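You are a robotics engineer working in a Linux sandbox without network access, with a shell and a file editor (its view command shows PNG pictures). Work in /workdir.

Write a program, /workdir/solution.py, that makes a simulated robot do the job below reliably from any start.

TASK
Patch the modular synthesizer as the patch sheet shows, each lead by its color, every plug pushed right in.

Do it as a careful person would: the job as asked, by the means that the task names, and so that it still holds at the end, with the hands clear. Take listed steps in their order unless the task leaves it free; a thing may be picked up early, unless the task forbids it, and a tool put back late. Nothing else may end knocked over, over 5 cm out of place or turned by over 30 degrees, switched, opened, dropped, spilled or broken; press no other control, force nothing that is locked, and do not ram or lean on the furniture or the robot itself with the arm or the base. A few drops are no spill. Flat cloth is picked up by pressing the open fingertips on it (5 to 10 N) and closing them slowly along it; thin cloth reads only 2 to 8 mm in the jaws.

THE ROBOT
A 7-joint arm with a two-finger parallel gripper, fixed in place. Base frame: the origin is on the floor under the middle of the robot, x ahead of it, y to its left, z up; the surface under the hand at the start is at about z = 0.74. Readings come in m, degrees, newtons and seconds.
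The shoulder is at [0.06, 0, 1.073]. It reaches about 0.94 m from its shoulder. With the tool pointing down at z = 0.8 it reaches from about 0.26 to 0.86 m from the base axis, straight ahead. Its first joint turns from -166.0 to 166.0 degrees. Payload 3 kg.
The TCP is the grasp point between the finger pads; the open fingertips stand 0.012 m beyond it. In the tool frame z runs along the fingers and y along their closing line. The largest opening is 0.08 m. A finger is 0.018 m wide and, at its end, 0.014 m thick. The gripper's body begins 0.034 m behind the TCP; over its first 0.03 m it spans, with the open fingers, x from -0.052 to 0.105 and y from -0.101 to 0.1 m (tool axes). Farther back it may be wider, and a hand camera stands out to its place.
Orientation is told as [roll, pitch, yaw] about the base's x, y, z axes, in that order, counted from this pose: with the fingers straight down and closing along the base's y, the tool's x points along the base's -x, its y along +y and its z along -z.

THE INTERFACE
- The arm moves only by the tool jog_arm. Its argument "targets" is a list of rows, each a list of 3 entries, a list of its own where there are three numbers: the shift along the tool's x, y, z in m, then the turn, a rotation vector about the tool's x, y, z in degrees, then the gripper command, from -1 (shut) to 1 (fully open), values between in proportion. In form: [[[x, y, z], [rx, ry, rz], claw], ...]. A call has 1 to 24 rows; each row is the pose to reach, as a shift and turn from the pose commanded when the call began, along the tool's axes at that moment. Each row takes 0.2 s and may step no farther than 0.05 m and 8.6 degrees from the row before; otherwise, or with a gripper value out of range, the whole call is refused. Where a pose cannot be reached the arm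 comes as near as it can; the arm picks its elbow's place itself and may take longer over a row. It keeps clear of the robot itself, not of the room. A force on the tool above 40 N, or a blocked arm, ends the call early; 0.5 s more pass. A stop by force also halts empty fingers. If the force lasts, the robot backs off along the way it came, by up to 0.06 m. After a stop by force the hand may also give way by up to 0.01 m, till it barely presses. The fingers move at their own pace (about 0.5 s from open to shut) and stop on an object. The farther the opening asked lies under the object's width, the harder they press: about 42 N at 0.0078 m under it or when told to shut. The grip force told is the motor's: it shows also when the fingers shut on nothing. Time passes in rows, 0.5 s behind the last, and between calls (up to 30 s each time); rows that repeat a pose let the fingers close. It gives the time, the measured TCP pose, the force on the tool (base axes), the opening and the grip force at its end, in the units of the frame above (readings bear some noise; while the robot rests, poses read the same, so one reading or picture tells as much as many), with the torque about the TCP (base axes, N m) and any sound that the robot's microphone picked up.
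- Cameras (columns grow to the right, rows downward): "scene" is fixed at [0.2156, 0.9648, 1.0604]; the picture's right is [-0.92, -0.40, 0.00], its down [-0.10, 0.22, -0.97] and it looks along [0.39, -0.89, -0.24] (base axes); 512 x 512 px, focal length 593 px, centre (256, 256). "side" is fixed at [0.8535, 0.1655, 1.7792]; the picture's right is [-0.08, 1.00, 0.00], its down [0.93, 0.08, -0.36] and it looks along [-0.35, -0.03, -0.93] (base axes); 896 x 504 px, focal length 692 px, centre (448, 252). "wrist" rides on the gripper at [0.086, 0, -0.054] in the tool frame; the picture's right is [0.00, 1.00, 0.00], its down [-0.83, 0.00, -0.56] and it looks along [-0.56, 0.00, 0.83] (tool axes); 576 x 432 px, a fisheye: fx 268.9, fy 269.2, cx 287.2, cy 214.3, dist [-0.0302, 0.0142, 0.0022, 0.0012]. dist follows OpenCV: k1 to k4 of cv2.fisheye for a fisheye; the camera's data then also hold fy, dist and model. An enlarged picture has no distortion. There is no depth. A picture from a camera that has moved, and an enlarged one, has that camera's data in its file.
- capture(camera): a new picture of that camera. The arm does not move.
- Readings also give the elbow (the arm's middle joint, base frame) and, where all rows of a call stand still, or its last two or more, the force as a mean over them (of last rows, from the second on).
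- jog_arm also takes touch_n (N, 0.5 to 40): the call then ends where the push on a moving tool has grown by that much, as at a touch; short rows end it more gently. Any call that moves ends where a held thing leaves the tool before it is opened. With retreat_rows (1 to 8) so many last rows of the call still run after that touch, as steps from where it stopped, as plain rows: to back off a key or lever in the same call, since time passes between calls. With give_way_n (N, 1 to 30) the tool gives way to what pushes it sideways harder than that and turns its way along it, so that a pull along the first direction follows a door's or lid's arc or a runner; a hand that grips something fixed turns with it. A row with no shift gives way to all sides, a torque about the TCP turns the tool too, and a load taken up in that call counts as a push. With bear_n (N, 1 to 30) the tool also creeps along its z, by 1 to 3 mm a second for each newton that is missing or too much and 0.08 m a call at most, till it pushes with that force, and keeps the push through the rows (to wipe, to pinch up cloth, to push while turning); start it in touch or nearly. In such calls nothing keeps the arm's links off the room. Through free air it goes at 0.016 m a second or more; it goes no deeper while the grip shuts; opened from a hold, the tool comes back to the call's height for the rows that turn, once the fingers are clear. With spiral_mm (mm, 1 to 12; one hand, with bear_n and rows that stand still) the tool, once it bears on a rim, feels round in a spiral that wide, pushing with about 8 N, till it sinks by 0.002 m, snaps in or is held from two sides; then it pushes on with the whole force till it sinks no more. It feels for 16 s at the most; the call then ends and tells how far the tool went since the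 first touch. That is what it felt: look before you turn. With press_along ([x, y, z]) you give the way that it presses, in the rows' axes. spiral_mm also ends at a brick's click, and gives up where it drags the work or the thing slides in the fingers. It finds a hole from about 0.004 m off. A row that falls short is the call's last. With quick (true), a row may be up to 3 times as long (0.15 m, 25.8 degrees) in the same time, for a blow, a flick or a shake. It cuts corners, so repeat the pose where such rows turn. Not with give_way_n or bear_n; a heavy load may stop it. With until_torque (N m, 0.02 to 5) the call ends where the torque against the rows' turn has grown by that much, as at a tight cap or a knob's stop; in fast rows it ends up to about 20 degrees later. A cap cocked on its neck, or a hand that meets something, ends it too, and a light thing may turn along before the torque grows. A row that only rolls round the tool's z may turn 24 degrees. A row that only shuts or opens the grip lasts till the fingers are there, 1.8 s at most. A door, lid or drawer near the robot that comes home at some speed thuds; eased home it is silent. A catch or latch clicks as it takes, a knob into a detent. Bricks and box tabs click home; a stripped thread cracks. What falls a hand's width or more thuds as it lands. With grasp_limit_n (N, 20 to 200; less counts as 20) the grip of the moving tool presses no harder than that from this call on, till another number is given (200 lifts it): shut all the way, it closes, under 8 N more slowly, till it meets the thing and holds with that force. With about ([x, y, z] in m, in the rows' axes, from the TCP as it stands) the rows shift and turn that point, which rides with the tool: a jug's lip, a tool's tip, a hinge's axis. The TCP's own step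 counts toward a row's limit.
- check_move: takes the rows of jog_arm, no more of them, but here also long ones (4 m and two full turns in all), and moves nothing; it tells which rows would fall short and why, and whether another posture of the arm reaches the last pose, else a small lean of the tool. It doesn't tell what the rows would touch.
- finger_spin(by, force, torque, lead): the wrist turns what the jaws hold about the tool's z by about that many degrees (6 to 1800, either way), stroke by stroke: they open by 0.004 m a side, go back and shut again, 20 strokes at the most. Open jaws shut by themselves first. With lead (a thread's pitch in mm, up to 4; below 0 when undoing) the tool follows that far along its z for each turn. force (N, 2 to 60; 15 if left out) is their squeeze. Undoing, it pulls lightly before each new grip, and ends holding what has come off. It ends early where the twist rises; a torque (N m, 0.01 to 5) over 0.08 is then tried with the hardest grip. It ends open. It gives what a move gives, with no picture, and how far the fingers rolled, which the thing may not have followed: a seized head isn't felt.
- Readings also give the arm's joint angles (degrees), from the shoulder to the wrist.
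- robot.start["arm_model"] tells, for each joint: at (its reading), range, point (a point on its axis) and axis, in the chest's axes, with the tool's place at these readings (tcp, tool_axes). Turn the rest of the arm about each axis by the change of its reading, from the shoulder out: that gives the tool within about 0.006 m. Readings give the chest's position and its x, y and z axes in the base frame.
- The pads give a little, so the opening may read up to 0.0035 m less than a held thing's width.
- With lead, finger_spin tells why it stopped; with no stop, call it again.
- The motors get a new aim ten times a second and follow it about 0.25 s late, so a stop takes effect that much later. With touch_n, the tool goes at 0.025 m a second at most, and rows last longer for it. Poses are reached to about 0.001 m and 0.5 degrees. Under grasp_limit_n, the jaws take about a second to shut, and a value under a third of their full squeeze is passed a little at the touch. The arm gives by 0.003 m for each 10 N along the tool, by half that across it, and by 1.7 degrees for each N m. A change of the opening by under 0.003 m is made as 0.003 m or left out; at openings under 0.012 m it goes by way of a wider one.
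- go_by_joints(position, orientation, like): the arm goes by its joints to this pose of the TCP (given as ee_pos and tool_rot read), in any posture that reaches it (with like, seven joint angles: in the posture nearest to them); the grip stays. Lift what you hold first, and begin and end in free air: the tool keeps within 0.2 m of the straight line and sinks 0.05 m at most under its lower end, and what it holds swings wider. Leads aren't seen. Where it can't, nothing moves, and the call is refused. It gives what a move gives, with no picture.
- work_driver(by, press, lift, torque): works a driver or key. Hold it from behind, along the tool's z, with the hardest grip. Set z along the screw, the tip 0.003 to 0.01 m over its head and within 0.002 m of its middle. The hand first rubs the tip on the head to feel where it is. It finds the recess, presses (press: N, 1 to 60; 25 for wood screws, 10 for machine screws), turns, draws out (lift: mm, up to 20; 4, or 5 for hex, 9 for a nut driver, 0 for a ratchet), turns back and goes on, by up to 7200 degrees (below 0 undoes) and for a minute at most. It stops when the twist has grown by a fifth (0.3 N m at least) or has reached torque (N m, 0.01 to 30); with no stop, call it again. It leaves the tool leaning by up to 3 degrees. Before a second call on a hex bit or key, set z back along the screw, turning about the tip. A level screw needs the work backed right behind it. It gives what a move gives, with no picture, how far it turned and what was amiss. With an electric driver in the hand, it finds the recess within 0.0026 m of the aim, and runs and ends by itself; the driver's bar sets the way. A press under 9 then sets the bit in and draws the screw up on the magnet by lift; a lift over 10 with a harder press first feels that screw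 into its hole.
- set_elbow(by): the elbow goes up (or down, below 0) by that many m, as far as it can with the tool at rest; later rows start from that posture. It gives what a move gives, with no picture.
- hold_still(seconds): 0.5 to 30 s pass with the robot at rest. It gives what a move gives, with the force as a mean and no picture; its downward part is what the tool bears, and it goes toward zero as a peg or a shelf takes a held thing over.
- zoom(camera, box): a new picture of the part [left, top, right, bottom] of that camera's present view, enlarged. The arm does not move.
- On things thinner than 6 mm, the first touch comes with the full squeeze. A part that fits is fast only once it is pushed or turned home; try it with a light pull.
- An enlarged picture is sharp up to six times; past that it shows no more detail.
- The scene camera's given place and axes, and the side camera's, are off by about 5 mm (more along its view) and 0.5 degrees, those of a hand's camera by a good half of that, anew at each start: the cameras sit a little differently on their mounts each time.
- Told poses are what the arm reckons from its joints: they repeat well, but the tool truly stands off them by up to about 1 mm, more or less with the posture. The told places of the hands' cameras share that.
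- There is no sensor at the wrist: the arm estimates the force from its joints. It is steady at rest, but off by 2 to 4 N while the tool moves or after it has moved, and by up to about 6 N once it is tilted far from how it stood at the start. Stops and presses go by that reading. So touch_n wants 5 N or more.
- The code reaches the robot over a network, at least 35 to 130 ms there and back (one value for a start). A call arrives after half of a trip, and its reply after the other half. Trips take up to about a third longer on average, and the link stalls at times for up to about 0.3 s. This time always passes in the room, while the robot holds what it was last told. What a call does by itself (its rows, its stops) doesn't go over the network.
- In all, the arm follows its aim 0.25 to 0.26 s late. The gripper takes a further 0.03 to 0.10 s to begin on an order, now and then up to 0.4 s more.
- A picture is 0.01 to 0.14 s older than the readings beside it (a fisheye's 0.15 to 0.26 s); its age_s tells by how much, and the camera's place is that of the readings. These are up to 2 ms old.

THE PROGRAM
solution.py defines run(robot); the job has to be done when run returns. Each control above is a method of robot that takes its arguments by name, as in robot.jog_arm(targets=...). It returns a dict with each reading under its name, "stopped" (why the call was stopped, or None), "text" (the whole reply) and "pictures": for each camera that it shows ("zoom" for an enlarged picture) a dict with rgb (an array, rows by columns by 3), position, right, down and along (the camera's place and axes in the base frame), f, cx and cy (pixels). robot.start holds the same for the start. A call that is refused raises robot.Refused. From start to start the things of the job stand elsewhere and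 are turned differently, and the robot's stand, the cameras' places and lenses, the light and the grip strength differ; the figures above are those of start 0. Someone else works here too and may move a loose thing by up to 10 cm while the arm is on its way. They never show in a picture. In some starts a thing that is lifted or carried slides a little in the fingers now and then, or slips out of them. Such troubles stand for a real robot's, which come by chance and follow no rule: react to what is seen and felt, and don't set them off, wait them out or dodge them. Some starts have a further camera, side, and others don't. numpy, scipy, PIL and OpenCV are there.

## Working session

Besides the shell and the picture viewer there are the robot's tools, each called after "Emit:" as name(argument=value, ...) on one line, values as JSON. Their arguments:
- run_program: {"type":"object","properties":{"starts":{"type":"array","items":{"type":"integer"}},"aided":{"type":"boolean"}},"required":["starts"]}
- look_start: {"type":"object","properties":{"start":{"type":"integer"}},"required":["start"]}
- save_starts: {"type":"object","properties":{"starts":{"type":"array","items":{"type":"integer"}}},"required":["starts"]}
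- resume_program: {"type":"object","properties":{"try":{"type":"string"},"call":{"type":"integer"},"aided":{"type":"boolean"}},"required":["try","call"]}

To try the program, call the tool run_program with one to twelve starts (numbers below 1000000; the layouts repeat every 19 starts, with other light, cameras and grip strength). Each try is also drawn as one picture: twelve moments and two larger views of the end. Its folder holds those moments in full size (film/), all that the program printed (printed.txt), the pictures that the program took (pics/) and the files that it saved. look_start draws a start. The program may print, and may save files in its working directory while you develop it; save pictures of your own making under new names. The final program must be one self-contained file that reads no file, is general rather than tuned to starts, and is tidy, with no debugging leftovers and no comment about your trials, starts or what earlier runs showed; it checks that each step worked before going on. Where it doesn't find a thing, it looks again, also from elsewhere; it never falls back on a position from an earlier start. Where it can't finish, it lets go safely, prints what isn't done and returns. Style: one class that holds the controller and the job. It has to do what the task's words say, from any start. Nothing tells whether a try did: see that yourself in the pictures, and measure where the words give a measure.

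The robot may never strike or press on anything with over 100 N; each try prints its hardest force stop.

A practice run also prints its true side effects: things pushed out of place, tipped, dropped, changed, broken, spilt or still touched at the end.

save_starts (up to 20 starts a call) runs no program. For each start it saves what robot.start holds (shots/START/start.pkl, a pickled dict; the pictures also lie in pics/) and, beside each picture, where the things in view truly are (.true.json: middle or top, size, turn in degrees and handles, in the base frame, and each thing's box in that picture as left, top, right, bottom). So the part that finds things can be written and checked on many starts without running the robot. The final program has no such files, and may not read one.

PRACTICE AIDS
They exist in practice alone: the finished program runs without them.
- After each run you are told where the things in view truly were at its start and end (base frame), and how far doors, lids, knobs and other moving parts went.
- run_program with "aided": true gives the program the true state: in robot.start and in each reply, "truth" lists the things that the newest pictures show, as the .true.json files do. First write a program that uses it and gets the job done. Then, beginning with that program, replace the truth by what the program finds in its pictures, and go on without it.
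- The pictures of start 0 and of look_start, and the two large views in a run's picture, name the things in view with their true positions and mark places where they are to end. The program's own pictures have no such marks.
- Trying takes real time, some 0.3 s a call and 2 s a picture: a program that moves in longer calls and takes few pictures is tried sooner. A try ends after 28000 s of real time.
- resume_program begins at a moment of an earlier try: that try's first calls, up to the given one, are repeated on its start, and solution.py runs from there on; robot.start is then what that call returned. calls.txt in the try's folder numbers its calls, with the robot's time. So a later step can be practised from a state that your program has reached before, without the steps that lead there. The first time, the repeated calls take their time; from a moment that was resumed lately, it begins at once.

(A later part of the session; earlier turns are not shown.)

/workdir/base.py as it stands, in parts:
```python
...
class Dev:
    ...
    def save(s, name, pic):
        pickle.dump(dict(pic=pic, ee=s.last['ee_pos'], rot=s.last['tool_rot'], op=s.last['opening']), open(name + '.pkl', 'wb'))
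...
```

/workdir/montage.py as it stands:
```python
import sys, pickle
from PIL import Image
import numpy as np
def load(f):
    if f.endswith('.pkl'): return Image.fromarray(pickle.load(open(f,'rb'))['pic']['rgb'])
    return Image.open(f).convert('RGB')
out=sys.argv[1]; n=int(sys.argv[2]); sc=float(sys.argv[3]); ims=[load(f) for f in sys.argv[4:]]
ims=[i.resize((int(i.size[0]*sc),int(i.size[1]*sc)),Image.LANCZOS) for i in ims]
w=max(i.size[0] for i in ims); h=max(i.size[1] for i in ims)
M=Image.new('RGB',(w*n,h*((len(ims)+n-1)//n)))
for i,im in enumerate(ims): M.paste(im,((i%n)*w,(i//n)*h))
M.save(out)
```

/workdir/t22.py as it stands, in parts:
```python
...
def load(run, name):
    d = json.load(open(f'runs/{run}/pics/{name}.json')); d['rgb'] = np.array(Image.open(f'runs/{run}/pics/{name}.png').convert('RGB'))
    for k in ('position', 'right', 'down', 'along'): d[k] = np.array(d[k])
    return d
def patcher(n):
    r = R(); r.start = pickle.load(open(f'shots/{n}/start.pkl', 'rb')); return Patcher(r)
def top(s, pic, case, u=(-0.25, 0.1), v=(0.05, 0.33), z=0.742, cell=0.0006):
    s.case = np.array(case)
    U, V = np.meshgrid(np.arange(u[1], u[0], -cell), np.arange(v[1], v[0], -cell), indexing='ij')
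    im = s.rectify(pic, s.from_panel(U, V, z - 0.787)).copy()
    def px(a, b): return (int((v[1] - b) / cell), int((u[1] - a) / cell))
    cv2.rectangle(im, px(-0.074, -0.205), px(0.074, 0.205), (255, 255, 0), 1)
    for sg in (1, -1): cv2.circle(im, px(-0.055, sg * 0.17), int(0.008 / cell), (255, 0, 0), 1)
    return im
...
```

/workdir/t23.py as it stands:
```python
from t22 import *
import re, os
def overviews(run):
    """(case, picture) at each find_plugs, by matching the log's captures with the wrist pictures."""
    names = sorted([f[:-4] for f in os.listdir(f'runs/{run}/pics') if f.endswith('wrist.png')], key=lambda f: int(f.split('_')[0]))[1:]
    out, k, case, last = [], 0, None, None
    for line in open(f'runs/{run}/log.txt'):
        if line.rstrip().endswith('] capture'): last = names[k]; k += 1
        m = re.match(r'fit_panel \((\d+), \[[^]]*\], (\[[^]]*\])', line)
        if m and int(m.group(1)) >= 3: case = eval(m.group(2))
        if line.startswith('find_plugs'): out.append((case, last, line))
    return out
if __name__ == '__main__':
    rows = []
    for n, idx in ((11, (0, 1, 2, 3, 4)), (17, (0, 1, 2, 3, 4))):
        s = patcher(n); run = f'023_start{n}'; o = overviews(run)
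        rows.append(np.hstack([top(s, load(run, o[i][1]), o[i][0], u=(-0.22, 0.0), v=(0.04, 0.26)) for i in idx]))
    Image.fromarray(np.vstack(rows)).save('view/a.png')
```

```bash
cd /workdir; grep -v '^   \[' runs/027_start15/log.txt | grep -v '^fit_' | tail -42 | cut -c1-170; for n in 13 0; do echo == $n; grep -B6 'did not come along' runs/027_start$n/log.txt | grep -v zoom | cut -c1-150 | sed 's/ q\[[^]]*\]//' | head -24; done
```

```text
press_home  
stands_in (('purple', 'AMPLIFIER LEVEL'), 4.29) 
push False 
press_home  
stands_in (('purple', 'AMPLIFIER LEVEL'), 4.14) 
push False 
press_home  
stands_in (('purple', 'AMPLIFIER LEVEL'), 4.18) 
push False 
press_home  
stands_in (('purple', 'AMPLIFIER LEVEL'), 4.34) 
push False 
press_home  
finish_lead TROUBLE its plug was not seen to be right in AMPLIFIER LEVEL
stands_in (('yellow', 'SEQUENCER PITCH'), -0.09) 
stands_in (('yellow', 'OSCILLATOR PITCH'), 0.02) 
stands_in (('blue', 'FILTER OUT'), -0.01) 
stands_in (('blue', 'AMPLIFIER IN'), -0.08) 
stands_in (('red', 'FILTER IN'), -0.38) 
stands_in (('red', 'OSCILLATOR RAMP'), -0.31) 
stands_in (('green', 'SEQUENCER GATE'), -0.28) 
stands_in (('green', 'ENVELOPE GATE'), -0.1) 
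stands_in (('purple', 'ENVELOPE OUT'), -0.51) 
stands_in (('purple', 'AMPLIFIER LEVEL'), 4.37) 
push False 
press_home  
stands_in (('purple', 'AMPLIFIER LEVEL'), 4.3) 
push False 
press_home  
stands_in (('purple', 'AMPLIFIER LEVEL'), 4.22) 
push False 
press_home  
stands_in (('purple', 'AMPLIFIER LEVEL'), 3.97) 
push False 
press_home  
stands_in (('purple', 'AMPLIFIER LEVEL'), 4.2) 
push False 
press_home  
stands_in (('purple', 'AMPLIFIER LEVEL'), 4.13) 
push False 
press_home  
END 1415.8 cpu 38.965646256
== 13
   [208] jog t282.8 p[0.3093, 0.1285, 0.7561] r[-0.1, 40.1, 56.9] F[0.7, -0.1, -0.9] op0.0112 
take ('yellow', [0, 40, 14], '[-203, -204, -41] hd14 tl0', 'err[-0.5, -0.4, 0.0] T0') 
   [209] jog t283.6 p[0.3096, 0.1288, 0.7687] r[-0.1, 40.1, 56.9] F[0.3, 0.0, -2.1] op0.0112 
   [210] jog t285.6 p[0.2782, 0.1417, 0.7767] r[0.2, 39.7, 57.1] F[1.7, 0.2, -0.6] op0.0112 
   [211] jog t287.6 p[0.2467, 0.1551, 0.7842] r[-0.1, 40.0, 56.8] F[0.9, 0.7, -1.3] op0.0112 
   [212] jog t289.6 p[0.2188, 0.1714, 0.793] r[-0.4, 39.7, 56.2] F[7.6, 3.3, -3.7] op0.0111 
begin_lead TROUBLE the lead did not come along
--
reach_down (True, np.float64(0.023)) 
   [254] jog t348.1 p[0.3095, 0.2217, 0.7555] r[-0.1, -16.6, 52.9] F[1.1, 0.7, -0.6] op0.0108 
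take ('yellow', [0, -17, 10], '[-137, -136, -41] hd10 tl0', 'err[-0.3, -0.2, 0.0] T0') 
   [255] jog t348.9 p[0.3107, 0.2227, 0.7684] r[-0.1, -16.7, 52.9] F[3.7, 2.4, -3.8] op0.0108 
   [256] jog t350.8 p[0.3015, 0.1967, 0.7742] r[0.2, -16.5, 52.7] F[5.3, 10.7, -5.6] op0.0109 
begin_lead TROUBLE the lead did not come along
--
take ('yellow', [0, 45, -12], '[-225, -127, -42] hd-12 tl18', 'err[-1.1, -0.6, 1.2] T6') 
   [581] jog t837.2 p[0.2211, 0.1688, 0.7665] r[0.1, 45.5, 27.7] F[0.8, 1.1, -3.0] op0.0113 
   [582] jog t838.8 p[0.2343, 0.1888, 0.7683] r[0.1, 45.5, 27.7] F[1.5, 0.0, -0.3] op0.0113 
   [583] jog t840.4 p[0.2492, 0.2099, 0.77] r[0.3, 44.9, 27.9] F[-0.5, -0.7, -1.4] op0.0113 
   [584] jog t845.0 p[0.3234, 0.1471, 0.7884] r[-0.5, 45.3, 33.5] F[0.8, 0.4, -2.2] op0.0113 
   [585] jog t849.5 p[0.3971, 0.0883, 0.803] r[0.5, 45.5, 40.7] F[-2.7, 8.5, -5.0] op0.0113 
begin_lead TROUBLE the lead did not come along
--
reach_down (True, np.float64(0.023)) 
== 0
   [70] jog t73.2 p[0.4403, -0.0697, 0.7559] r[-0.2, -17.6, 34.5] F[-1.2, -0.2, 2.3] op0.0106 
take ('yellow', [0, -18, 30], '[-165, -216, -41] hd30 tl0', 'err[0.1, 0.7, 0.0] T0') 
   [71] jog t73.9 p[0.4405, -0.0691, 0.7671] r[-0.2, -17.6, 34.5] F[0.9, -0.1, 0.3] op0.0106 
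   [72] jog t75.8 p[0.4121, -0.058, 0.7747] r[-0.3, -17.6, 34.5] F[7.0, 1.5, -0.6] op0.0106 
   [73] jog t77.7 p[0.3824, -0.047, 0.7848] r[0.2, -17.8, 34.2] F[8.1, 1.9, -1.2] op0.0106 
begin_lead TROUBLE the lead did not come along
--
reach_down (True, np.float64(0.023)) 
   [162] jog t194.9 p[0.4241, -0.088, 0.7572] r[0.5, 19.6, 33.9] F[-1.3, 1.2, 4.8] op0.0104 
take ('yellow', [0, 20, 33], '[-153, -249, -41] hd33 tl0', 'err[1.4, 1.2, 0.0] T0') 
   [163] jog t195.7 p[0.424, -0.0877, 0.7674] r[0.2, 19.5, 33.8] F[-1.0, -0.3, -0.1] op0.0104 
   [164] jog t197.5 p[0.3955, -0.0822, 0.7775] r[0.3, 19.4, 34.1] F[5.1, 4.7, -0.4] op0.0104 
begin_lead TROUBLE the lead did not come along
```

```bash
cd /workdir; ls -d runs/*_start13 runs/*_start0 runs/*_start8; for r in $(ls -d runs/0[12]*_start13 runs/0[12]*_start0); do [ -f $r/log.txt ] && { echo == $r; grep -n -m3 "caught_at (\|caught_at \[" $r/log.txt | cut -c1-120; grep -A9 -m1 "^take ('yellow" $r/log.txt | cut -c1-130 | sed 's/ q\[[^]]*\]//'; }; done | head -120
```

```text
runs/002_start0
runs/003_start0
runs/004_start0
runs/005_start0
runs/006_start0
runs/009_start0
runs/010_start0
runs/012_start0
runs/013_start0
runs/014_start0
runs/015_start8
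runs/017_start8
runs/020_start8
runs/022_start0
runs/022_start13
runs/022_start8
runs/023_start8
runs/026_start13
runs/026_start8
runs/027_start0
runs/027_start13
== runs/010_start0
== runs/012_start0
45:caught_at [-1.0, -0.0, 0.0] cpu0.1
638:caught_at [-1.0, 0.0, 0.0] cpu0.1
666:caught_at [-0.98, 0.19, 0.0] cpu0.1
take ('yellow', [0.7, 0.0, 0.0], 'uvh[-183.1, -182.0, -40.9] hd30 tl0', 'err[0.3, 0.2, -0.4] yaw-56.0 tilt90') cpu0.1
   [51] jog t50.5 p[0.4028, -0.0367, 0.769] r[0.0, 40.3, 34.2] F[7.7, 3.0, -2.6] op0.0106 
   [52] jog t59.2 p[0.2218, -0.0524, 0.7688] r[0.2, 40.5, 34.3] F[0.8, 1.3, 0.7] op0.0106 
   [53] jog t60.4 p[0.2211, -0.0529, 0.797] r[0.2, 40.5, 34.3] F[0.8, 0.8, 1.4] op0.0106 
   [54] go_by_joints REFUSED it found no way there; nothing moved
   [54] jog t61.6 p[0.2215, -0.053, 0.7968] r[0.2, 40.5, 34.3] F[1.2, 0.2, 1.6] op0.0227  heard
   [55] jog t62.8 p[0.2231, -0.0533, 0.8244] r[0.2, 40.5, 34.3] F[0.8, -0.4, 0.2] op0.0227 
   [56] go_ t65.0 p[0.4157, -0.0548, 0.9773] r[-0.2, 20.2, 4.8] F[-0.5, 0.0, -0.6] op0.0227 
   [58] capture
fit_panel (9, [9], [0.5852, 0.1577, 0.7867, 0.0726], [0.6, -0.2, -3.9, -0.8, -3.6, 3.1]) cpu0.0
== runs/013_start0
44:caught_at ([-0.075, -0.142, -0.041], [-1.0, -0.0, 0.0]) 
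take ('yellow', [0.7, 0.0, 0.0], '[-183, -183, -41] hd30 tl0', 'err[0.4, 0.1, -0.3] T0') 
   [54] jog t53.9 p[0.4215, -0.0365, 0.768] r[-0.1, 40.1, 33.8] F[1.8, 1.7, -0.2] op0.0106 
   [55] go_ t54.9 p[0.3786, -0.0616, 0.7728] r[-0.2, 39.7, 34.4] F[9.2, 4.5, -0.6] op0.0106 
   [56] go_ t55.9 p[0.3326, -0.0876, 0.7773] r[-0.2, 39.8, 34.4] F[7.7, 3.3, 0.4] op0.0106 
   [57] go_ t56.9 p[0.2843, -0.1157, 0.7818] r[-0.1, 40.1, 34.4] F[2.2, 0.0, 0.9] op0.0106 
   [58] go_ t58.1 p[0.32, -0.0175, 0.7863] r[-0.2, 40.5, 24.2] F[-0.4, -0.2, 0.5] op0.0106 
   [59] go_ t59.3 p[0.3553, 0.08, 0.7912] r[-0.1, 40.9, 14.6] F[-0.4, 0.3, 0.7] op0.0106 
   [60] go_ t60.4 p[0.3913, 0.1777, 0.7968] r[0.0, 41.1, 4.7] F[-0.1, -0.7, 1.3] op0.0106 
   [61] jog t61.2 p[0.3907, 0.1772, 0.7738] r[0.0, 41.1, 4.7] F[1.0, 0.3, 2.1] op0.0106 
   [62] jog t62.9 p[0.3912, 0.1775, 0.7583] r[0.0, 41.1, 4.7] F[-0.1, 0.1, 1.6] op0.0106 
== runs/014_start0
55:caught_at ([-0.075, -0.138, -0.041], [-1.0, -0.0, 0.0]) 
250:caught_at ([-0.074, 0.207, -0.04], [-0.37, 0.93, 0.0]) 
take ('yellow', [0.35, 0.0, 1.0], '[-184, -183, -41] hd30 tl0', 'err[-0.2, 0.9, 0.1] T0') 
   [73] jog t79.1 p[0.418, -0.0378, 0.7666] r[0.3, 20.0, -145.5] F[0.1, 0.8, 0.3] op0.0106 
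   [74] go_ t80.1 p[0.3756, -0.0621, 0.7708] r[0.1, 21.1, -145.5] F[6.1, 3.6, 0.1] op0.0106 
   [75] capture
  tcp [-229 -203  -16] [([-169, -218, -41], 0)]
   [76] go_ t81.2 p[0.3305, -0.0876, 0.7751] r[0.1, 21.1, -145.6] F[5.2, 1.7, 0.4] op0.0106 
   [77] capture
  tcp [-276 -225  -12] [([-169, -218, -41], 0)]
   [78] go_ t82.2 p[0.2852, -0.1123, 0.7798] r[0.1, 20.9, -145.5] F[0.0, -1.0, 1.0] op0.0106 
   [79] capture
== runs/022_start0
== runs/022_start13
== runs/026_start13
55:caught_at ([-0.076, -0.138, -0.041], 0.196) 
101:caught_at ([-0.076, -0.143, -0.041], 0.135) 
144:caught_at ([-0.052, -0.201, -0.041], 0.107) 
take ('yellow', [0, 0, 15], '[-150, -176, -41] hd15 tl0', 'err[-0.3, -0.2, 0.0] T0') 
   [71] jog t78.5 p[0.3821, 0.2031, 0.7651] r[-0.1, -0.3, 65.7] F[3.2, 3.9, -2.9] op0.0109 
   [72] jog t80.6 p[0.3891, 0.1712, 0.7751] r[-0.1, -0.4, 65.9] F[2.6, 7.2, -3.6] op0.0109 
   [73] jog t82.8 p[0.3942, 0.1336, 0.7839] r[0.0, -0.4, 66.0] F[1.9, 10.7, -3.7] op0.0109 
begin_lead TROUBLE the lead did not come along
   [74] go_ t83.8 p[0.3891, 0.171, 0.7756] r[-0.2, -0.3, 65.7] F[0.3, -0.2, -1.7] op0.0109 
   [75] go_ t84.6 p[0.3822, 0.2031, 0.7655] r[-0.2, -0.3, 65.7] F[1.6, 0.6, -1.3] op0.0109 
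   [76] jog t85.4 p[0.3822, 0.2022, 0.7713] r[-0.1, -0.3, 65.7] F[0.0, -0.2, 0.0] op0.0109 
   [77] jog t87.2 p[0.3823, 0.2025, 0.7549] r[-0.2, -0.3, 65.7] F[1.3, 1.0, -1.1] op0.0109 
   [78] jog t88.6 p[0.3823, 0.2026, 0.7549] r[-0.2, -0.3, 65.7] F[1.5, 1.1, -1.0] op0.023 
== runs/027_start0
55:caught_at ([-0.076, -0.138, -0.041], [-0.171, -0.113], 0.13) 
104:caught_at ([-0.076, -0.145, -0.041], [-0.155, -0.135], 0.17) 
151:caught_at ([-0.076, -0.152, -0.041], [-0.162, -0.141], 0.047) 
take ('yellow', [0, -18, 30], '[-165, -216, -41] hd30 tl0', 'err[0.1, 0.7, 0.0] T0') 
   [71] jog t73.9 p[0.4405, -0.0691, 0.7671] r[-0.2, -17.6, 34.5] F[0.9, -0.1, 0.3] op0.0106 
   [72] jog t75.8 p[0.4121, -0.058, 0.7747] r[-0.3, -17.6, 34.5] F[7.0, 1.5, -0.6] op0.0106 
   [73] jog t77.7 p[0.3824, -0.047, 0.7848] r[0.2, -17.8, 34.2] F[8.1, 1.9, -1.2] op0.0106 
begin_lead TROUBLE the lead did not come along
   [74] go_ t78.7 p[0.4121, -0.0588, 0.7746] r[-0.3, -17.6, 34.4] F[-1.1, 0.6, -0.1] op0.0106 
   [75] go_ t79.8 p[0.4405, -0.0689, 0.7666] r[-0.2, -17.6, 34.5] F[-1.2, -0.1, 2.1] op0.0106 
   [76] jog t80.6 p[0.4406, -0.0703, 0.7747] r[-0.2, -17.7, 34.4] F[-0.8, -0.1, 1.7] op0.0106 
   [77] jog t82.3 p[0.4407, -0.0695, 0.7564] r[-0.3, -17.7, 34.5] F[0.1, -0.5, 2.1] op0.0106 
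   [78] jog t83.7 p[0.4406, -0.0694, 0.7564] r[-0.2, -17.7, 34.5] F[0.2, -0.3, 2.2] op0.0227 
== runs/027_start13
55:caught_at ([-0.076, -0.137, -0.041], [-0.157, -0.114], 0.194) 
116:caught_at ([-0.076, -0.138, -0.041], [-0.143, -0.134], 0.192) 
155:caught_at ([-0.076, -0.138, -0.041], [-0.142, -0.134], 0.171) 
take ('yellow', [8, -17, 13], '[-150, -175, -41] hd15 tl0', 'err[-0.3, 0.5, 0.0] T0') 
   [71] jog t78.3 p[0.3831, 0.2013, 0.7696] r[8.4, -17.1, 63.3] F[1.4, 4.0, -2.3] op0.0106 
   [72] jog t80.3 p[0.3581, 0.1809, 0.779] r[8.4, -17.7, 63.1] F[3.8, 7.5, -3.4] op0.0106 
   [73] go_ t81.2 p[0.3581, 0.1809, 0.779] r[8.4, -17.7, 63.1] F[3.9, 7.5, -3.5] op0.0106 
   [74] jog t83.3 p[0.3322, 0.1586, 0.788] r[8.4, -17.3, 63.6] F[5.0, 8.2, -3.8] op0.0106 
   [75] go_ t84.2 p[0.3326, 0.1594, 0.7872] r[8.5, -17.3, 63.6] F[3.6, 6.8, -1.8] op0.0106 
   [76] jog t86.2 p[0.3065, 0.1369, 0.7963] r[8.2, -17.5, 63.0] F[5.1, 8.4, -4.5] op0.0106 
   [77] go_ t87.1 p[0.3075, 0.1376, 0.7955] r[8.2, -17.4, 63.1] F[4.3, 6.3, -3.2] op0.0106 
   [78] jog t89.2 p[0.2807, 0.1153, 0.8054] r[8.6, -17.3, 63.3] F[4.8, 8.2, -3.1] op0.0105 
   [79] go_ t90.0 p[0.2817, 0.1162, 0.8049] r[8.6, -17.3, 63.4] F[2.9, 5.2, -2.4] op0.0105 
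```

```bash
cd /workdir; grep -n "sight_hole ('AMPLIFIER LEVEL" runs/027_start15/log.txt; n=$(grep -n "sight_hole ('AMPLIFIER LEVEL" runs/027_start15/log.txt | head -1 | cut -d: -f1); sed -n "$n,+62p" runs/027_start15/log.txt | cut -c1-150 | sed 's/ q\[[^]]*\]//'
```

```text
824:sight_hole ('AMPLIFIER LEVEL', [-0.1, 0.1, -0.3]) 
sight_hole ('AMPLIFIER LEVEL', [-0.1, 0.1, -0.3]) 
   [784] zoom
sight_tip ([1.0, 0.5, -1.4], 'T', 1) 
   [785] jog t1067.4 p[0.5803, 0.3874, 0.8236] r[0.0, -52.1, 52.0] F[-0.1, 0.0, 2.2] op0.0105 
   [786] jog t1068.6 p[0.5806, 0.3864, 0.8237] r[0.0, -52.1, 52.0] F[-0.7, 0.6, 1.8] op0.0105 
   [787] jog t1071.6 p[0.5813, 0.3874, 0.8149] r[0.2, -52.3, 51.9] F[0.7, 1.4, 2.5] op0.0105 stopped in row 12: the
feel_for (True, [0, -52, 0]) 
   [788] jog t1075.6 p[0.5812, 0.387, 0.8108] r[0.5, -53.1, 51.7] F[-3.5, -0.7, 23.1] op0.0105 
   [789] jog t1077.2 p[0.5812, 0.3869, 0.8105] r[0.6, -53.3, 51.6] F[-4.5, -0.9, 27.8] op0.0105 
   [790] jog t1078.8 p[0.5815, 0.3868, 0.8101] r[0.6, -53.6, 51.6] F[-5.4, -1.3, 32.6] op0.0105 
   [791] jog t1080.4 p[0.5815, 0.3868, 0.8096] r[0.7, -53.7, 51.5] F[-5.3, -1.2, 35.1] op0.0105 
   [792] jog t1081.6 p[0.5815, 0.3868, 0.8097] r[0.6, -53.2, 51.5] F[-3.7, -0.6, 18.8] op0.0105 
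push False 
   [793] jog t1083.4 p[0.5815, 0.3868, 0.8097] r[0.7, -53.2, 51.5] F[-0.5, 0.1, 2.4] op0.0226 
   [794] jog t1084.8 p[0.561, 0.3627, 0.8272] r[0.4, -52.5, 51.7] F[0.4, 0.3, 0.6] op0.0226 
   [795] jog t1086.0 p[0.5595, 0.3584, 0.9164] r[0.4, -52.4, 51.7] F[0.4, 1.2, 1.6] op0.0226 
   [796] go_ t1088.3 p[0.558, 0.3162, 0.9061] r[-0.1, -22.9, 69.5] F[0.6, 1.1, 1.4] op0.0226 
   [798] zoom
stands_in (('purple', 'AMPLIFIER LEVEL'), 3.92) 
   [799] jog t1091.1 p[0.5579, 0.3163, 0.906] r[-0.1, -23.0, 69.5] F[0.6, 1.1, 1.3] op0.0226 
   [800] go_ t1092.8 p[0.5677, 0.3704, 0.9051] r[0.0, -8.5, 51.9] F[1.2, 0.0, 0.4] op0.0226 
   [801] jog t1097.0 p[0.5875, 0.3935, 0.8347] r[0.0, -8.6, 52.4] F[1.1, 0.0, 1.8] op0.0226 
   [802] jog t1098.5 p[0.5876, 0.3934, 0.8348] r[0.0, -8.6, 52.4] F[1.6, -0.2, 2.1] op0.0047 
   [803] jog t1102.2 p[0.5878, 0.3938, 0.835] r[0.1, -9.0, 52.3] F[-7.8, -5.1, 30.8] op0.0047 
   [804] jog t1103.8 p[0.5878, 0.3938, 0.835] r[0.1, -9.2, 52.3] F[-6.4, -4.2, 34.1] op0.0047 
   [805] jog t1105.0 p[0.5878, 0.3939, 0.835] r[0.2, -9.0, 52.4] F[-4.6, -1.7, 20.6] op0.0047 
push False 
   [806] jog t1107.3 p[0.5876, 0.3939, 0.835] r[0.2, -8.9, 52.4] F[1.0, 0.6, 1.7] op0.0226 
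   [807] jog t1109.1 p[0.5676, 0.37, 0.8957] r[0.0, -8.3, 51.9] F[1.4, 1.0, -0.7] op0.0226 
press_home  
   [808] go_ t1110.6 p[0.5183, 0.3472, 0.9058] r[-0.1, -23.1, 35.0] F[1.3, 0.9, 0.5] op0.0226 
   [810] zoom
stands_in (('purple', 'AMPLIFIER LEVEL'), 4.43) 
   [811] jog t1113.3 p[0.5186, 0.3472, 0.9057] r[-0.1, -23.0, 35.1] F[1.7, 1.0, 1.2] op0.0226 
   [812] go_ t1114.6 p[0.569, 0.3696, 0.905] r[0.1, -8.4, 52.2] F[0.9, 1.7, 0.3] op0.0226 
   [813] jog t1118.8 p[0.5864, 0.3941, 0.835] r[-0.1, -8.8, 52.2] F[0.3, 0.1, 0.6] op0.0226 
   [814] jog t1120.2 p[0.5863, 0.3943, 0.8351] r[-0.1, -8.8, 52.2] F[0.1, 0.6, 0.6] op0.0047 
   [815] jog t1124.2 p[0.5869, 0.3937, 0.835] r[0.0, -9.4, 52.1] F[-8.9, -5.1, 28.4] op0.0047 
   [816] jog t1125.8 p[0.587, 0.3937, 0.835] r[-0.1, -9.4, 52.1] F[-10.2, -7.5, 32.6] op0.0047 
   [817] jog t1127.4 p[0.587, 0.3936, 0.835] r[-0.1, -9.6, 52.1] F[-8.5, -6.7, 36.0] op0.0047 
   [818] jog t1128.6 p[0.587, 0.3937, 0.835] r[-0.1, -9.4, 52.1] F[-4.1, -4.1, 21.7] op0.0047 
push False 
   [819] jog t1130.9 p[0.5869, 0.3936, 0.835] r[-0.1, -9.3, 52.0] F[0.6, 0.6, 0.6] op0.0226 
   [820] jog t1132.7 p[0.568, 0.3715, 0.894] r[0.0, -8.4, 52.1] F[0.5, 1.8, -0.3] op0.0226 
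press_home  
   [821] go_ t1134.1 p[0.5365, 0.3279, 0.9065] r[-0.1, -23.0, 52.1] F[1.8, 0.9, 0.4] op0.0226 
   [823] zoom
stands_in (('purple', 'AMPLIFIER LEVEL'), 4.29) 
   [824] jog t1136.7 p[0.5361, 0.3284, 0.9066] r[0.0, -22.8, 52.1] F[0.2, 1.0, 0.8] op0.0226 
   [825] go_ t1138.0 p[0.569, 0.37, 0.9048] r[-0.1, -8.5, 52.3] F[-0.5, 2.2, 0.3] op0.0226 
   [826] jog t1142.2 p[0.5865, 0.3936, 0.835] r[0.0, -8.7, 52.3] F[0.1, 0.2, 1.1] op0.0226 
   [827] jog t1143.6 p[0.5864, 0.3937, 0.8352] r[0.0, -8.7, 51.8] F[-0.3, 0.5, 1.5] op0.0047 
   [828] jog t1147.6 p[0.5868, 0.3934, 0.8352] r[0.0, -9.2, 51.8] F[-9.5, -5.2, 29.4] op0.0047 
   [829] jog t1149.2 p[0.5869, 0.3933, 0.8351] r[0.0, -9.4, 51.8] F[-7.8, -4.4, 32.7] op0.0047 
   [830] jog t1150.8 p[0.587, 0.3932, 0.8351] r[0.0, -9.5, 51.8] F[-9.1, -5.4, 36.7] op0.0047 
   [831] jog t1152.0 p[0.587, 0.3933, 0.8351] r[-0.1, -9.2, 51.7] F[-4.4, -4.1, 22.8] op0.0047 
push False 
   [832] jog t1153.9 p[0.5876, 0.3935, 0.8347] r[0.0, -9.1, 51.7] F[-0.2, 0.0, 1.4] op0.0226 
   [833] jog t1155.8 p[0.5676, 0.3704, 0.8947] r[0.1, -8.3, 52.1] F[-0.4, 0.2, -0.6] op0.0226 
press_home  
   [834] go_ t1158.1 p[0.5909, 0.311, 0.9063] r[0.1, -23.0, 92.1] F[-0.1, 1.2, 0.3] op0.0226 
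   [836] zoom
stands_in (('purple', 'AMPLIFIER LEVEL'), 4.14) 
```

```bash
cd /workdir; ls runs/027_start15/pics | grep png | sort -n | awk -F_ '$1>=780 && $1<=840' | tr '\n' ' '; cd runs/027_start15/pics; python3 /workdir/montage.py /workdir/view/a.png 3 0.6 $(ls | grep 'png' | sort -n | awk -F_ '$1>=780 && $1<=836' | head -6)
```

```text
784_zoom.png 787_zoom.png 800_zoom.png 801_zoom.png 814_wrist.png 817_wrist.png 818_zoom.png 821_zoom.png 825_zoom.png 829_zoom.png 832_zoom.png 
```

View /workdir/view/a.png

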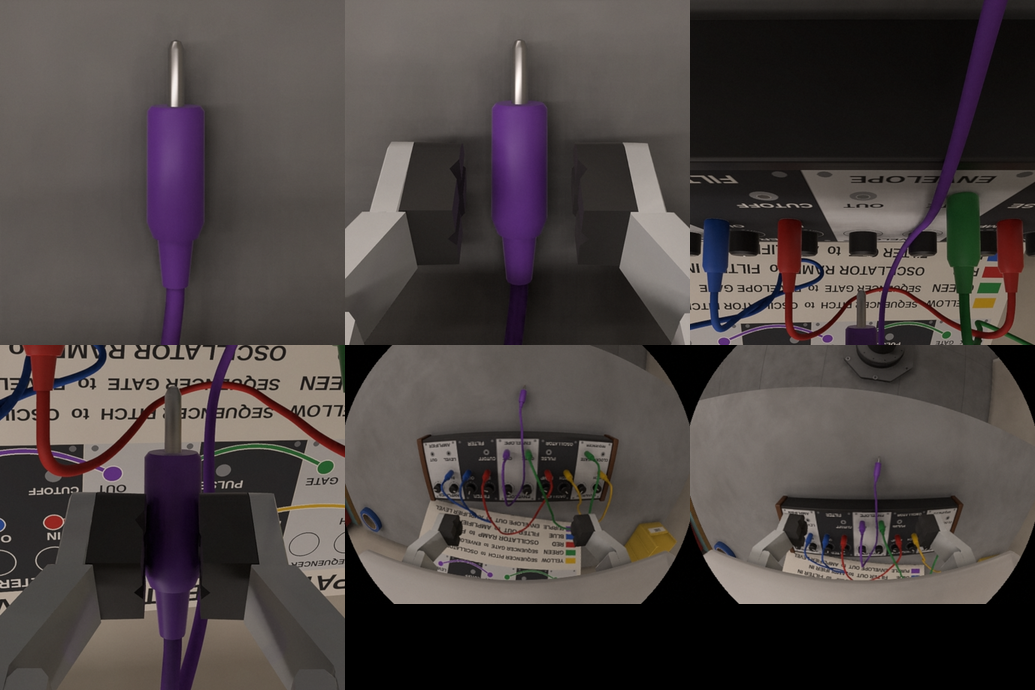

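```bash
cd /workdir/runs/027_start15/pics; L=$(ls | grep 'png' | sort -n | awk -F_ '$1>=833' | head -9); echo $L; python3 /workdir/montage.py /workdir/view/a.png 3 0.7 $L
```

```text
842_zoom.png 843_zoom.png 857_zoom.png 870_zoom.png 883_zoom.png 896_zoom.png 909_zoom.png 922_zoom.png 938_wrist.png
```

View /workdir/view/a.png

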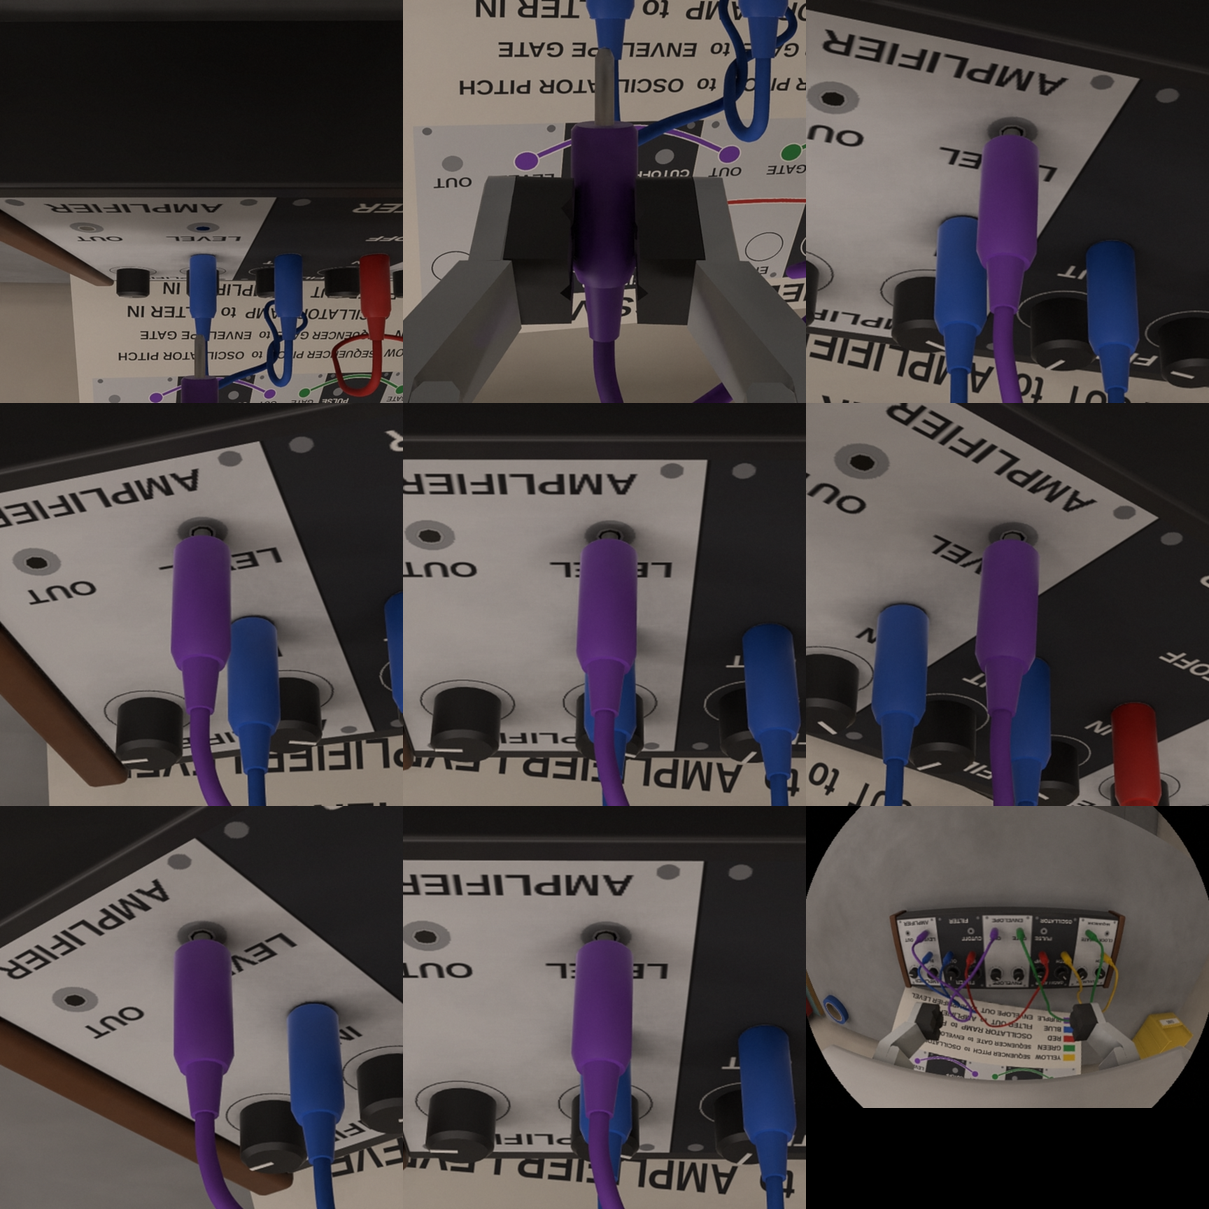

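```bash
cd /workdir; grep -B1 'heard' runs/027_start15/log.txt | grep -o 'F\[[^]]*\].*' | sed 's/ op.*\] */ /' | paste - - | head -12 | cut -c1-120; sed -n '801,807p' runs/027_start15/calls.txt | cut -c1-160; cat src/x6.py | head -20; sed -n '/def colour_mask/,/^$/p' src/p2_cam.py
cat > t25.py <<'E'
from t23 import *
n=13; s = patcher(n); run = f'027_start{n}'; o = [x for x in overviews(run) if 'yellow' in x[2]]
ims=[]
for case, name, line in o[:8]:
    pic = load(run, name); im = top(s, pic, case, u=(-0.35, 0.08), v=(-0.36, 0.06), cell=0.0012)
    ims.append(im)
Image.fromarray(np.vstack([np.hstack(ims[:4]), np.hstack(ims[4:8])])).save('view/a.png')
E
python3 t25.py
```

```text
F[-2.2, 1.1, -3.5] 	F[-0.4, 1.0, -3.8] heard: thud
F[-1.5, -2.3, 18.4] 	F[-0.8, -1.1, 19.7] heard: snap
F[0.2, -4.1, 17.2] heard: snap	F[-5.9, -2.0, 20.7] heard: snap
F[-4.5, 0.0, 19.9] 	F[-4.7, 0.6, 19.2] heard: snap
F[-2.6, -2.4, 16.8] heard: snap	F[-1.6, -1.0, 16.0] heard: snap
F[1.0, -1.4, 19.7] heard: snap	F[-1.6, -2.4, 20.6] heard: snap
F[-1.7, -2.7, 18.3] heard: snap	
801 1097.0 s jog_arm
802 1098.5 s jog_arm
803 1102.2 s jog_arm
804 1103.8 s jog_arm
805 1105.0 s jog_arm
806 1107.3 s jog_arm
807 1109.1 s jog_arm

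def synth(s):
    s.robot.capture(camera='scene')
    t = [t for t in s.robot.truth if 'synth' in t['name']]
    if not t: return None
    t = t[0]
    return (np.round(s.to_panel(np.array(t['centre'])) * 1000).astype(int).tolist(), round(t['yaw'] + 90 - np.degrees(s.case[3])), t.get('tilt'), t.get('foot_top_z'))
def run(robot):
    s = Patcher(Proxy(robot))
    s.find_case(); s.calibrate()
    log('UP', [t for t in s.robot.truth if 'synth' in t['name']])
    side = 1
    def note(w): log('UP', w, r4(s.to_panel(s.pose[0]) * 1000, 1), r4(np.array(s.state['wrist_force']) @ s.panel_axes().T, 0), r4(np.array(s.state['torque']) @ s.panel_axes().T, 1), s.state['opening'], s.state['grip_force'], synth(s), (s.state['stopped'] or '')[:40])
    def path(shifts, roll=0.0):
        axes = s.pose[1]
        s.state = s.robot.jog_arm(targets=[[(np.array(d) @ s.panel_axes() @ axes).tolist(), (s.panel_axes()[0] @ axes * roll * (k + 1) / len(shifts)).tolist(), -1] for k, d in enumerate(shifts)])
    for kind in ('back', 'in'):
        g = (s.from_panel(-0.09, side * 0.1975, -0.016), s.attitude(s.case[3]))
        course, room = s.plan([s.above(g, 0.08), g])
        s.set_opening(0.024); s.travel(s.above(g, 0.08), course[0])
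    def colour_mask(self, rgb, colour, blur=4, least=0.22):
        """The pixels of that colour, cut off where it has faded to half."""
        strength, clear = self.tint(rgb, colour, least)
        nearby = ndimage.maximum_filter(strength * clear, 2 * blur + 1)
        mask = ndimage.binary_dilation(clear) & (strength > 0.5 * nearby)
        return mask | ndimage.binary_erosion(clear, iterations=blur)
```

View /workdir/view/a.png

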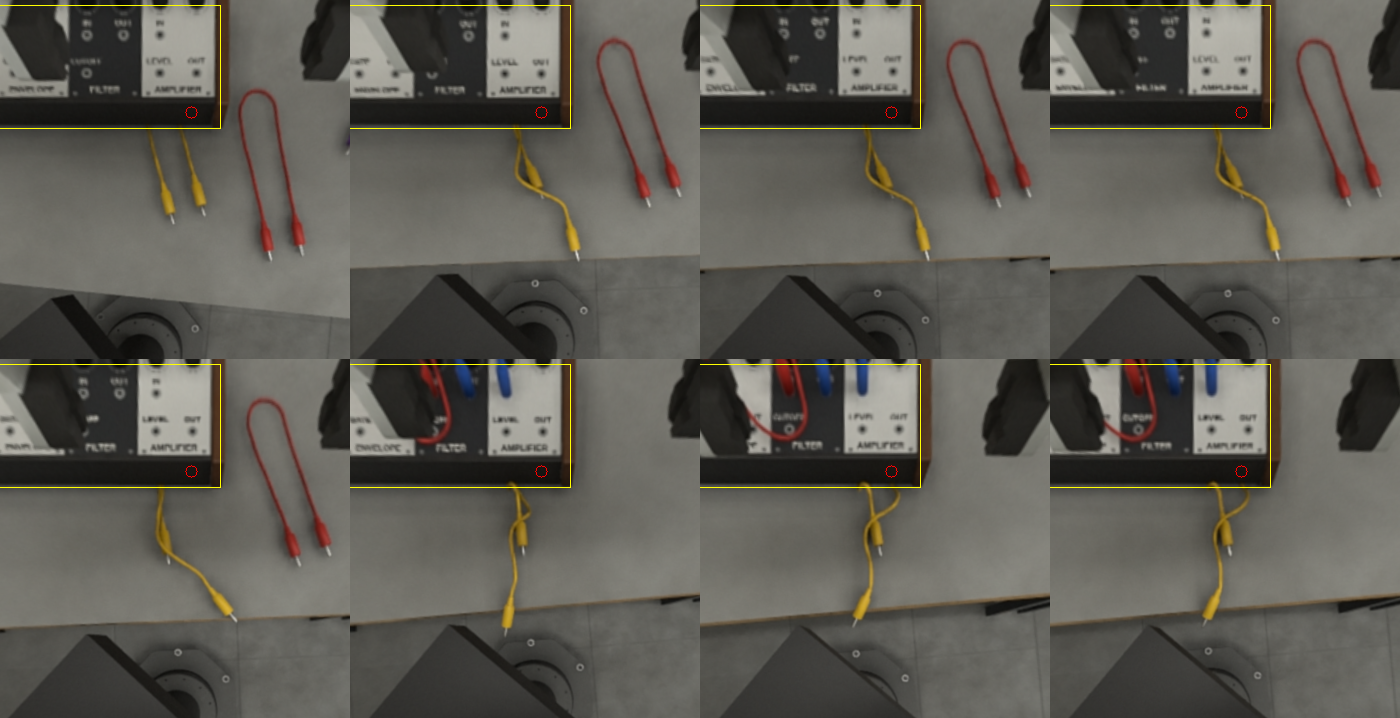

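```bash
cd /workdir; grep -B12 -A3 'heard: thud' runs/027_start15/log.txt | cut -c1-140 | sed 's/ q\[[^]]*\]//' | grep -v '^fit_'; cat > solution.py <<'E'
import numpy as np
from scipy.spatial.transform import Rotation
def run(robot):
    st = robot.start
    def axes(st): return Rotation.from_euler("xyz", st["tool_rot"], degrees=True).as_matrix() @ np.diag([-1., 1, -1])
    def go(shifts, claw=-1, note=''):
        nonlocal st
        st = robot.jog_arm(targets=[[(np.array(d) / 1000 @ axes(st)).tolist(), [0, 0, 0], claw] for d in shifts])
        T = [t for t in st.get('truth', []) if t['name'] == 'purple patch plug']
        print(note, st['ee_pos'], st['wrist_force'], st['torque'], st['opening'], 'snap' in st['text'], (st['stopped'] or '')[:30])
    go([[0, 0, 0]] * 3, note='rest')
    for d in ([-1, -.6, 0], [-1, -.6, 0], [-1, -.6, 0], [-1, -.6, 0], [4, 2.4, 0]):
        go([d] * 3, note=str(d))
    for r in (1.5, 3):
        go([[r * np.cos(a), r * np.sin(a), 0] for a in np.arange(16) * np.pi / 4] + [[0, 0, 0]] * 2, note=f'circle {r}')
E
```

```text
   [61] jog t65.5 p[0.493, 0.14, 0.9124] r[0.2, 2.7, 12.1] F[-0.7, 0.5, -1.1] op0.0499 
   [62] go_ t68.2 p[0.5332, 0.1906, 0.9198] r[0.0, 37.0, 11.6] F[-1.1, 0.3, -2.2] op0.0499 
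   [63] go_ t69.2 p[0.5327, 0.1903, 0.8214] r[0.1, 37.2, 11.6] F[0.4, 0.7, -2.0] op0.0499 
   [65] zoom
   [66] jog t72.0 p[0.533, 0.1908, 0.782] r[0.1, 36.9, 12.1] F[-1.6, 0.7, -2.1] op0.0229 
   [67] jog t74.8 p[0.534, 0.1904, 0.7558] r[0.1, 36.9, 12.1] F[-0.4, 1.0, -2.4] op0.0229 
reach_down (True, np.float64(0.023)) 
   [68] zoom
   [69] jog t76.3 p[0.534, 0.1904, 0.7558] r[0.1, 36.9, 12.1] F[-0.4, 0.9, -2.3] op0.0105 
take ('yellow', [0, 37, -40], '[-236, -214, -41] hd-40 tl0', 'err[-1.5, 0.2, 0.0] T0') 
   [70] jog t77.5 p[0.5336, 0.1904, 0.7958] r[-0.1, 37.2, 12.0] F[0.7, 1.0, -2.9] op0.0105 
   [71] jog t82.0 p[0.5329, 0.191, 0.8925] r[-0.1, 37.1, 11.5] F[-2.2, 1.1, -3.5] op0.0105 
   [72] jog t86.5 p[0.5329, 0.1905, 0.989] r[-0.1, 37.1, 11.5] F[-0.4, 1.0, -3.8] op0.0105  heard: thud
   [73] jog t90.9 p[0.5323, 0.19, 1.085] r[0.0, 36.7, 11.6] F[-0.1, 0.5, -3.8] op0.0105 
   [74] go_ t92.0 p[0.4606, 0.2424, 1.0849] r[0.0, 37.1, 21.7] F[-0.2, 0.7, -1.5] op0.0105 
   [75] go_ t93.1 p[0.3877, 0.2945, 1.0848] r[-0.1, 37.5, 31.7] F[-0.5, 0.1, -2.3] op0.0105 
```

Emit:
resume_program(try="027_start15", call=803, aided=true)

```text
start 15: the program ran to its end; ended at 1118 s after 8 calls; force stops 0; side effects: synth purple lead b is still touched; synth purple lead is still touched; picture: runs/028_start15/film.png
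truly, at the start (base frame, m): yellow patch lead middle [0.633, 0.192, 0.743]; yellow patch plug middle [0.525, 0.189, 0.746], turned -78.0 degrees; yellow patch plug middle [0.533, 0.152, 0.746], turned -78.0 degrees; green patch lead middle [0.204, 0.699, 0.743]; green patch plug middle [0.107, 0.651, 0.746], turned -54.0 degrees; green patch plug middle [0.13, 0.621, 0.746], turned -54.0 degrees; red patch lead middle [0.778, 0.23, 0.744]; red patch plug middle [0.673, 0.206, 0.746], turned -66.0 degrees; red patch plug middle [0.687, 0.17, 0.746], turned -65.0 degrees; blue patch lead middle [0.277, 0.599, 0.743]; blue patch plug middle [0.182, 0.559, 0.746], turned -68.0 degrees; blue patch plug middle [0.196, 0.523, 0.746], turned -68.0 degrees; purple patch lead middle [0.788, 0.248, 0.745]; purple patch plug middle [0.746, 0.143, 0.746], turned -12.0 degrees; purple patch plug middle [0.792, 0.144, 0.746], turned -10.0 degrees; modular synthesizer middle [0.507, 0.508, 0.77], turned -38.0 degrees
truly, at the end (base frame, m): yellow patch lead middle [0.427, 0.641, 0.827]; yellow patch plug middle [0.372, 0.613, 0.798], turned -35.0 degrees; yellow patch plug middle [0.432, 0.566, 0.798], turned 96.0 degrees; green patch lead middle [0.453, 0.575, 0.852]; green patch plug middle [0.377, 0.558, 0.798], turned -38.0 degrees; green patch plug middle [0.467, 0.488, 0.798], turned 34.0 degrees; red patch lead middle [0.548, 0.553, 0.838]; red patch plug middle [0.462, 0.543, 0.798], turned -100.0 degrees; red patch plug middle [0.552, 0.473, 0.798], turned -38.0 degrees; blue patch lead middle [0.614, 0.496, 0.826]; blue patch plug middle [0.582, 0.45, 0.798], turned -40.0 degrees; blue patch plug middle [0.611, 0.426, 0.798], turned -45.0 degrees; purple patch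 lead middle [0.571, 0.47, 0.853]; purple patch plug middle [0.497, 0.465, 0.798], turned 141.0 degrees; purple patch plug middle [0.588, 0.395, 0.798], turned 96.0 degrees; modular synthesizer middle [0.507, 0.508, 0.77], turned -38.0 degrees
rest [0.5879, 0.394, 0.8349] [-7.8, -5.1, 30.8] [-0.1, 0.31, 0.08] 0.0047 False 
[-1, -0.6, 0] [0.5879, 0.394, 0.8349] [-2.2, -0.4, 29.4] [-0.04, 0.27, 0.09] 0.0047 False 
[-1, -0.6, 0] [0.5865, 0.3931, 0.8307] [-1.1, 0.9, 19.3] [-0.14, 0.2, 0.14] 0.0047 True 
[-1, -0.6, 0] [0.586, 0.3927, 0.8307] [0.9, 2.0, 19.3] [-0.1, 0.14, 0.07] 0.0047 False 
[-1, -0.6, 0] [0.5856, 0.3925, 0.8307] [1.3, 2.6, 19.8] [-0.07, 0.07, 0.08] 0.0047 False 
[4, 2.4, 0] [0.5868, 0.3934, 0.8308] [-9.2, -3.2, 22.1] [-0.15, 0.22, 0.05] 0.0047 False 
circle 1.5 [0.587, 0.3935, 0.8308] [-6.6, -1.0, 22.5] [-0.09, 0.18, 0.08] 0.0047 False 
circle 3 [0.587, 0.3934, 0.8307] [-7.3, -2.5, 21.4] [0.02, 0.06, 0.07] 0.0047 False
```

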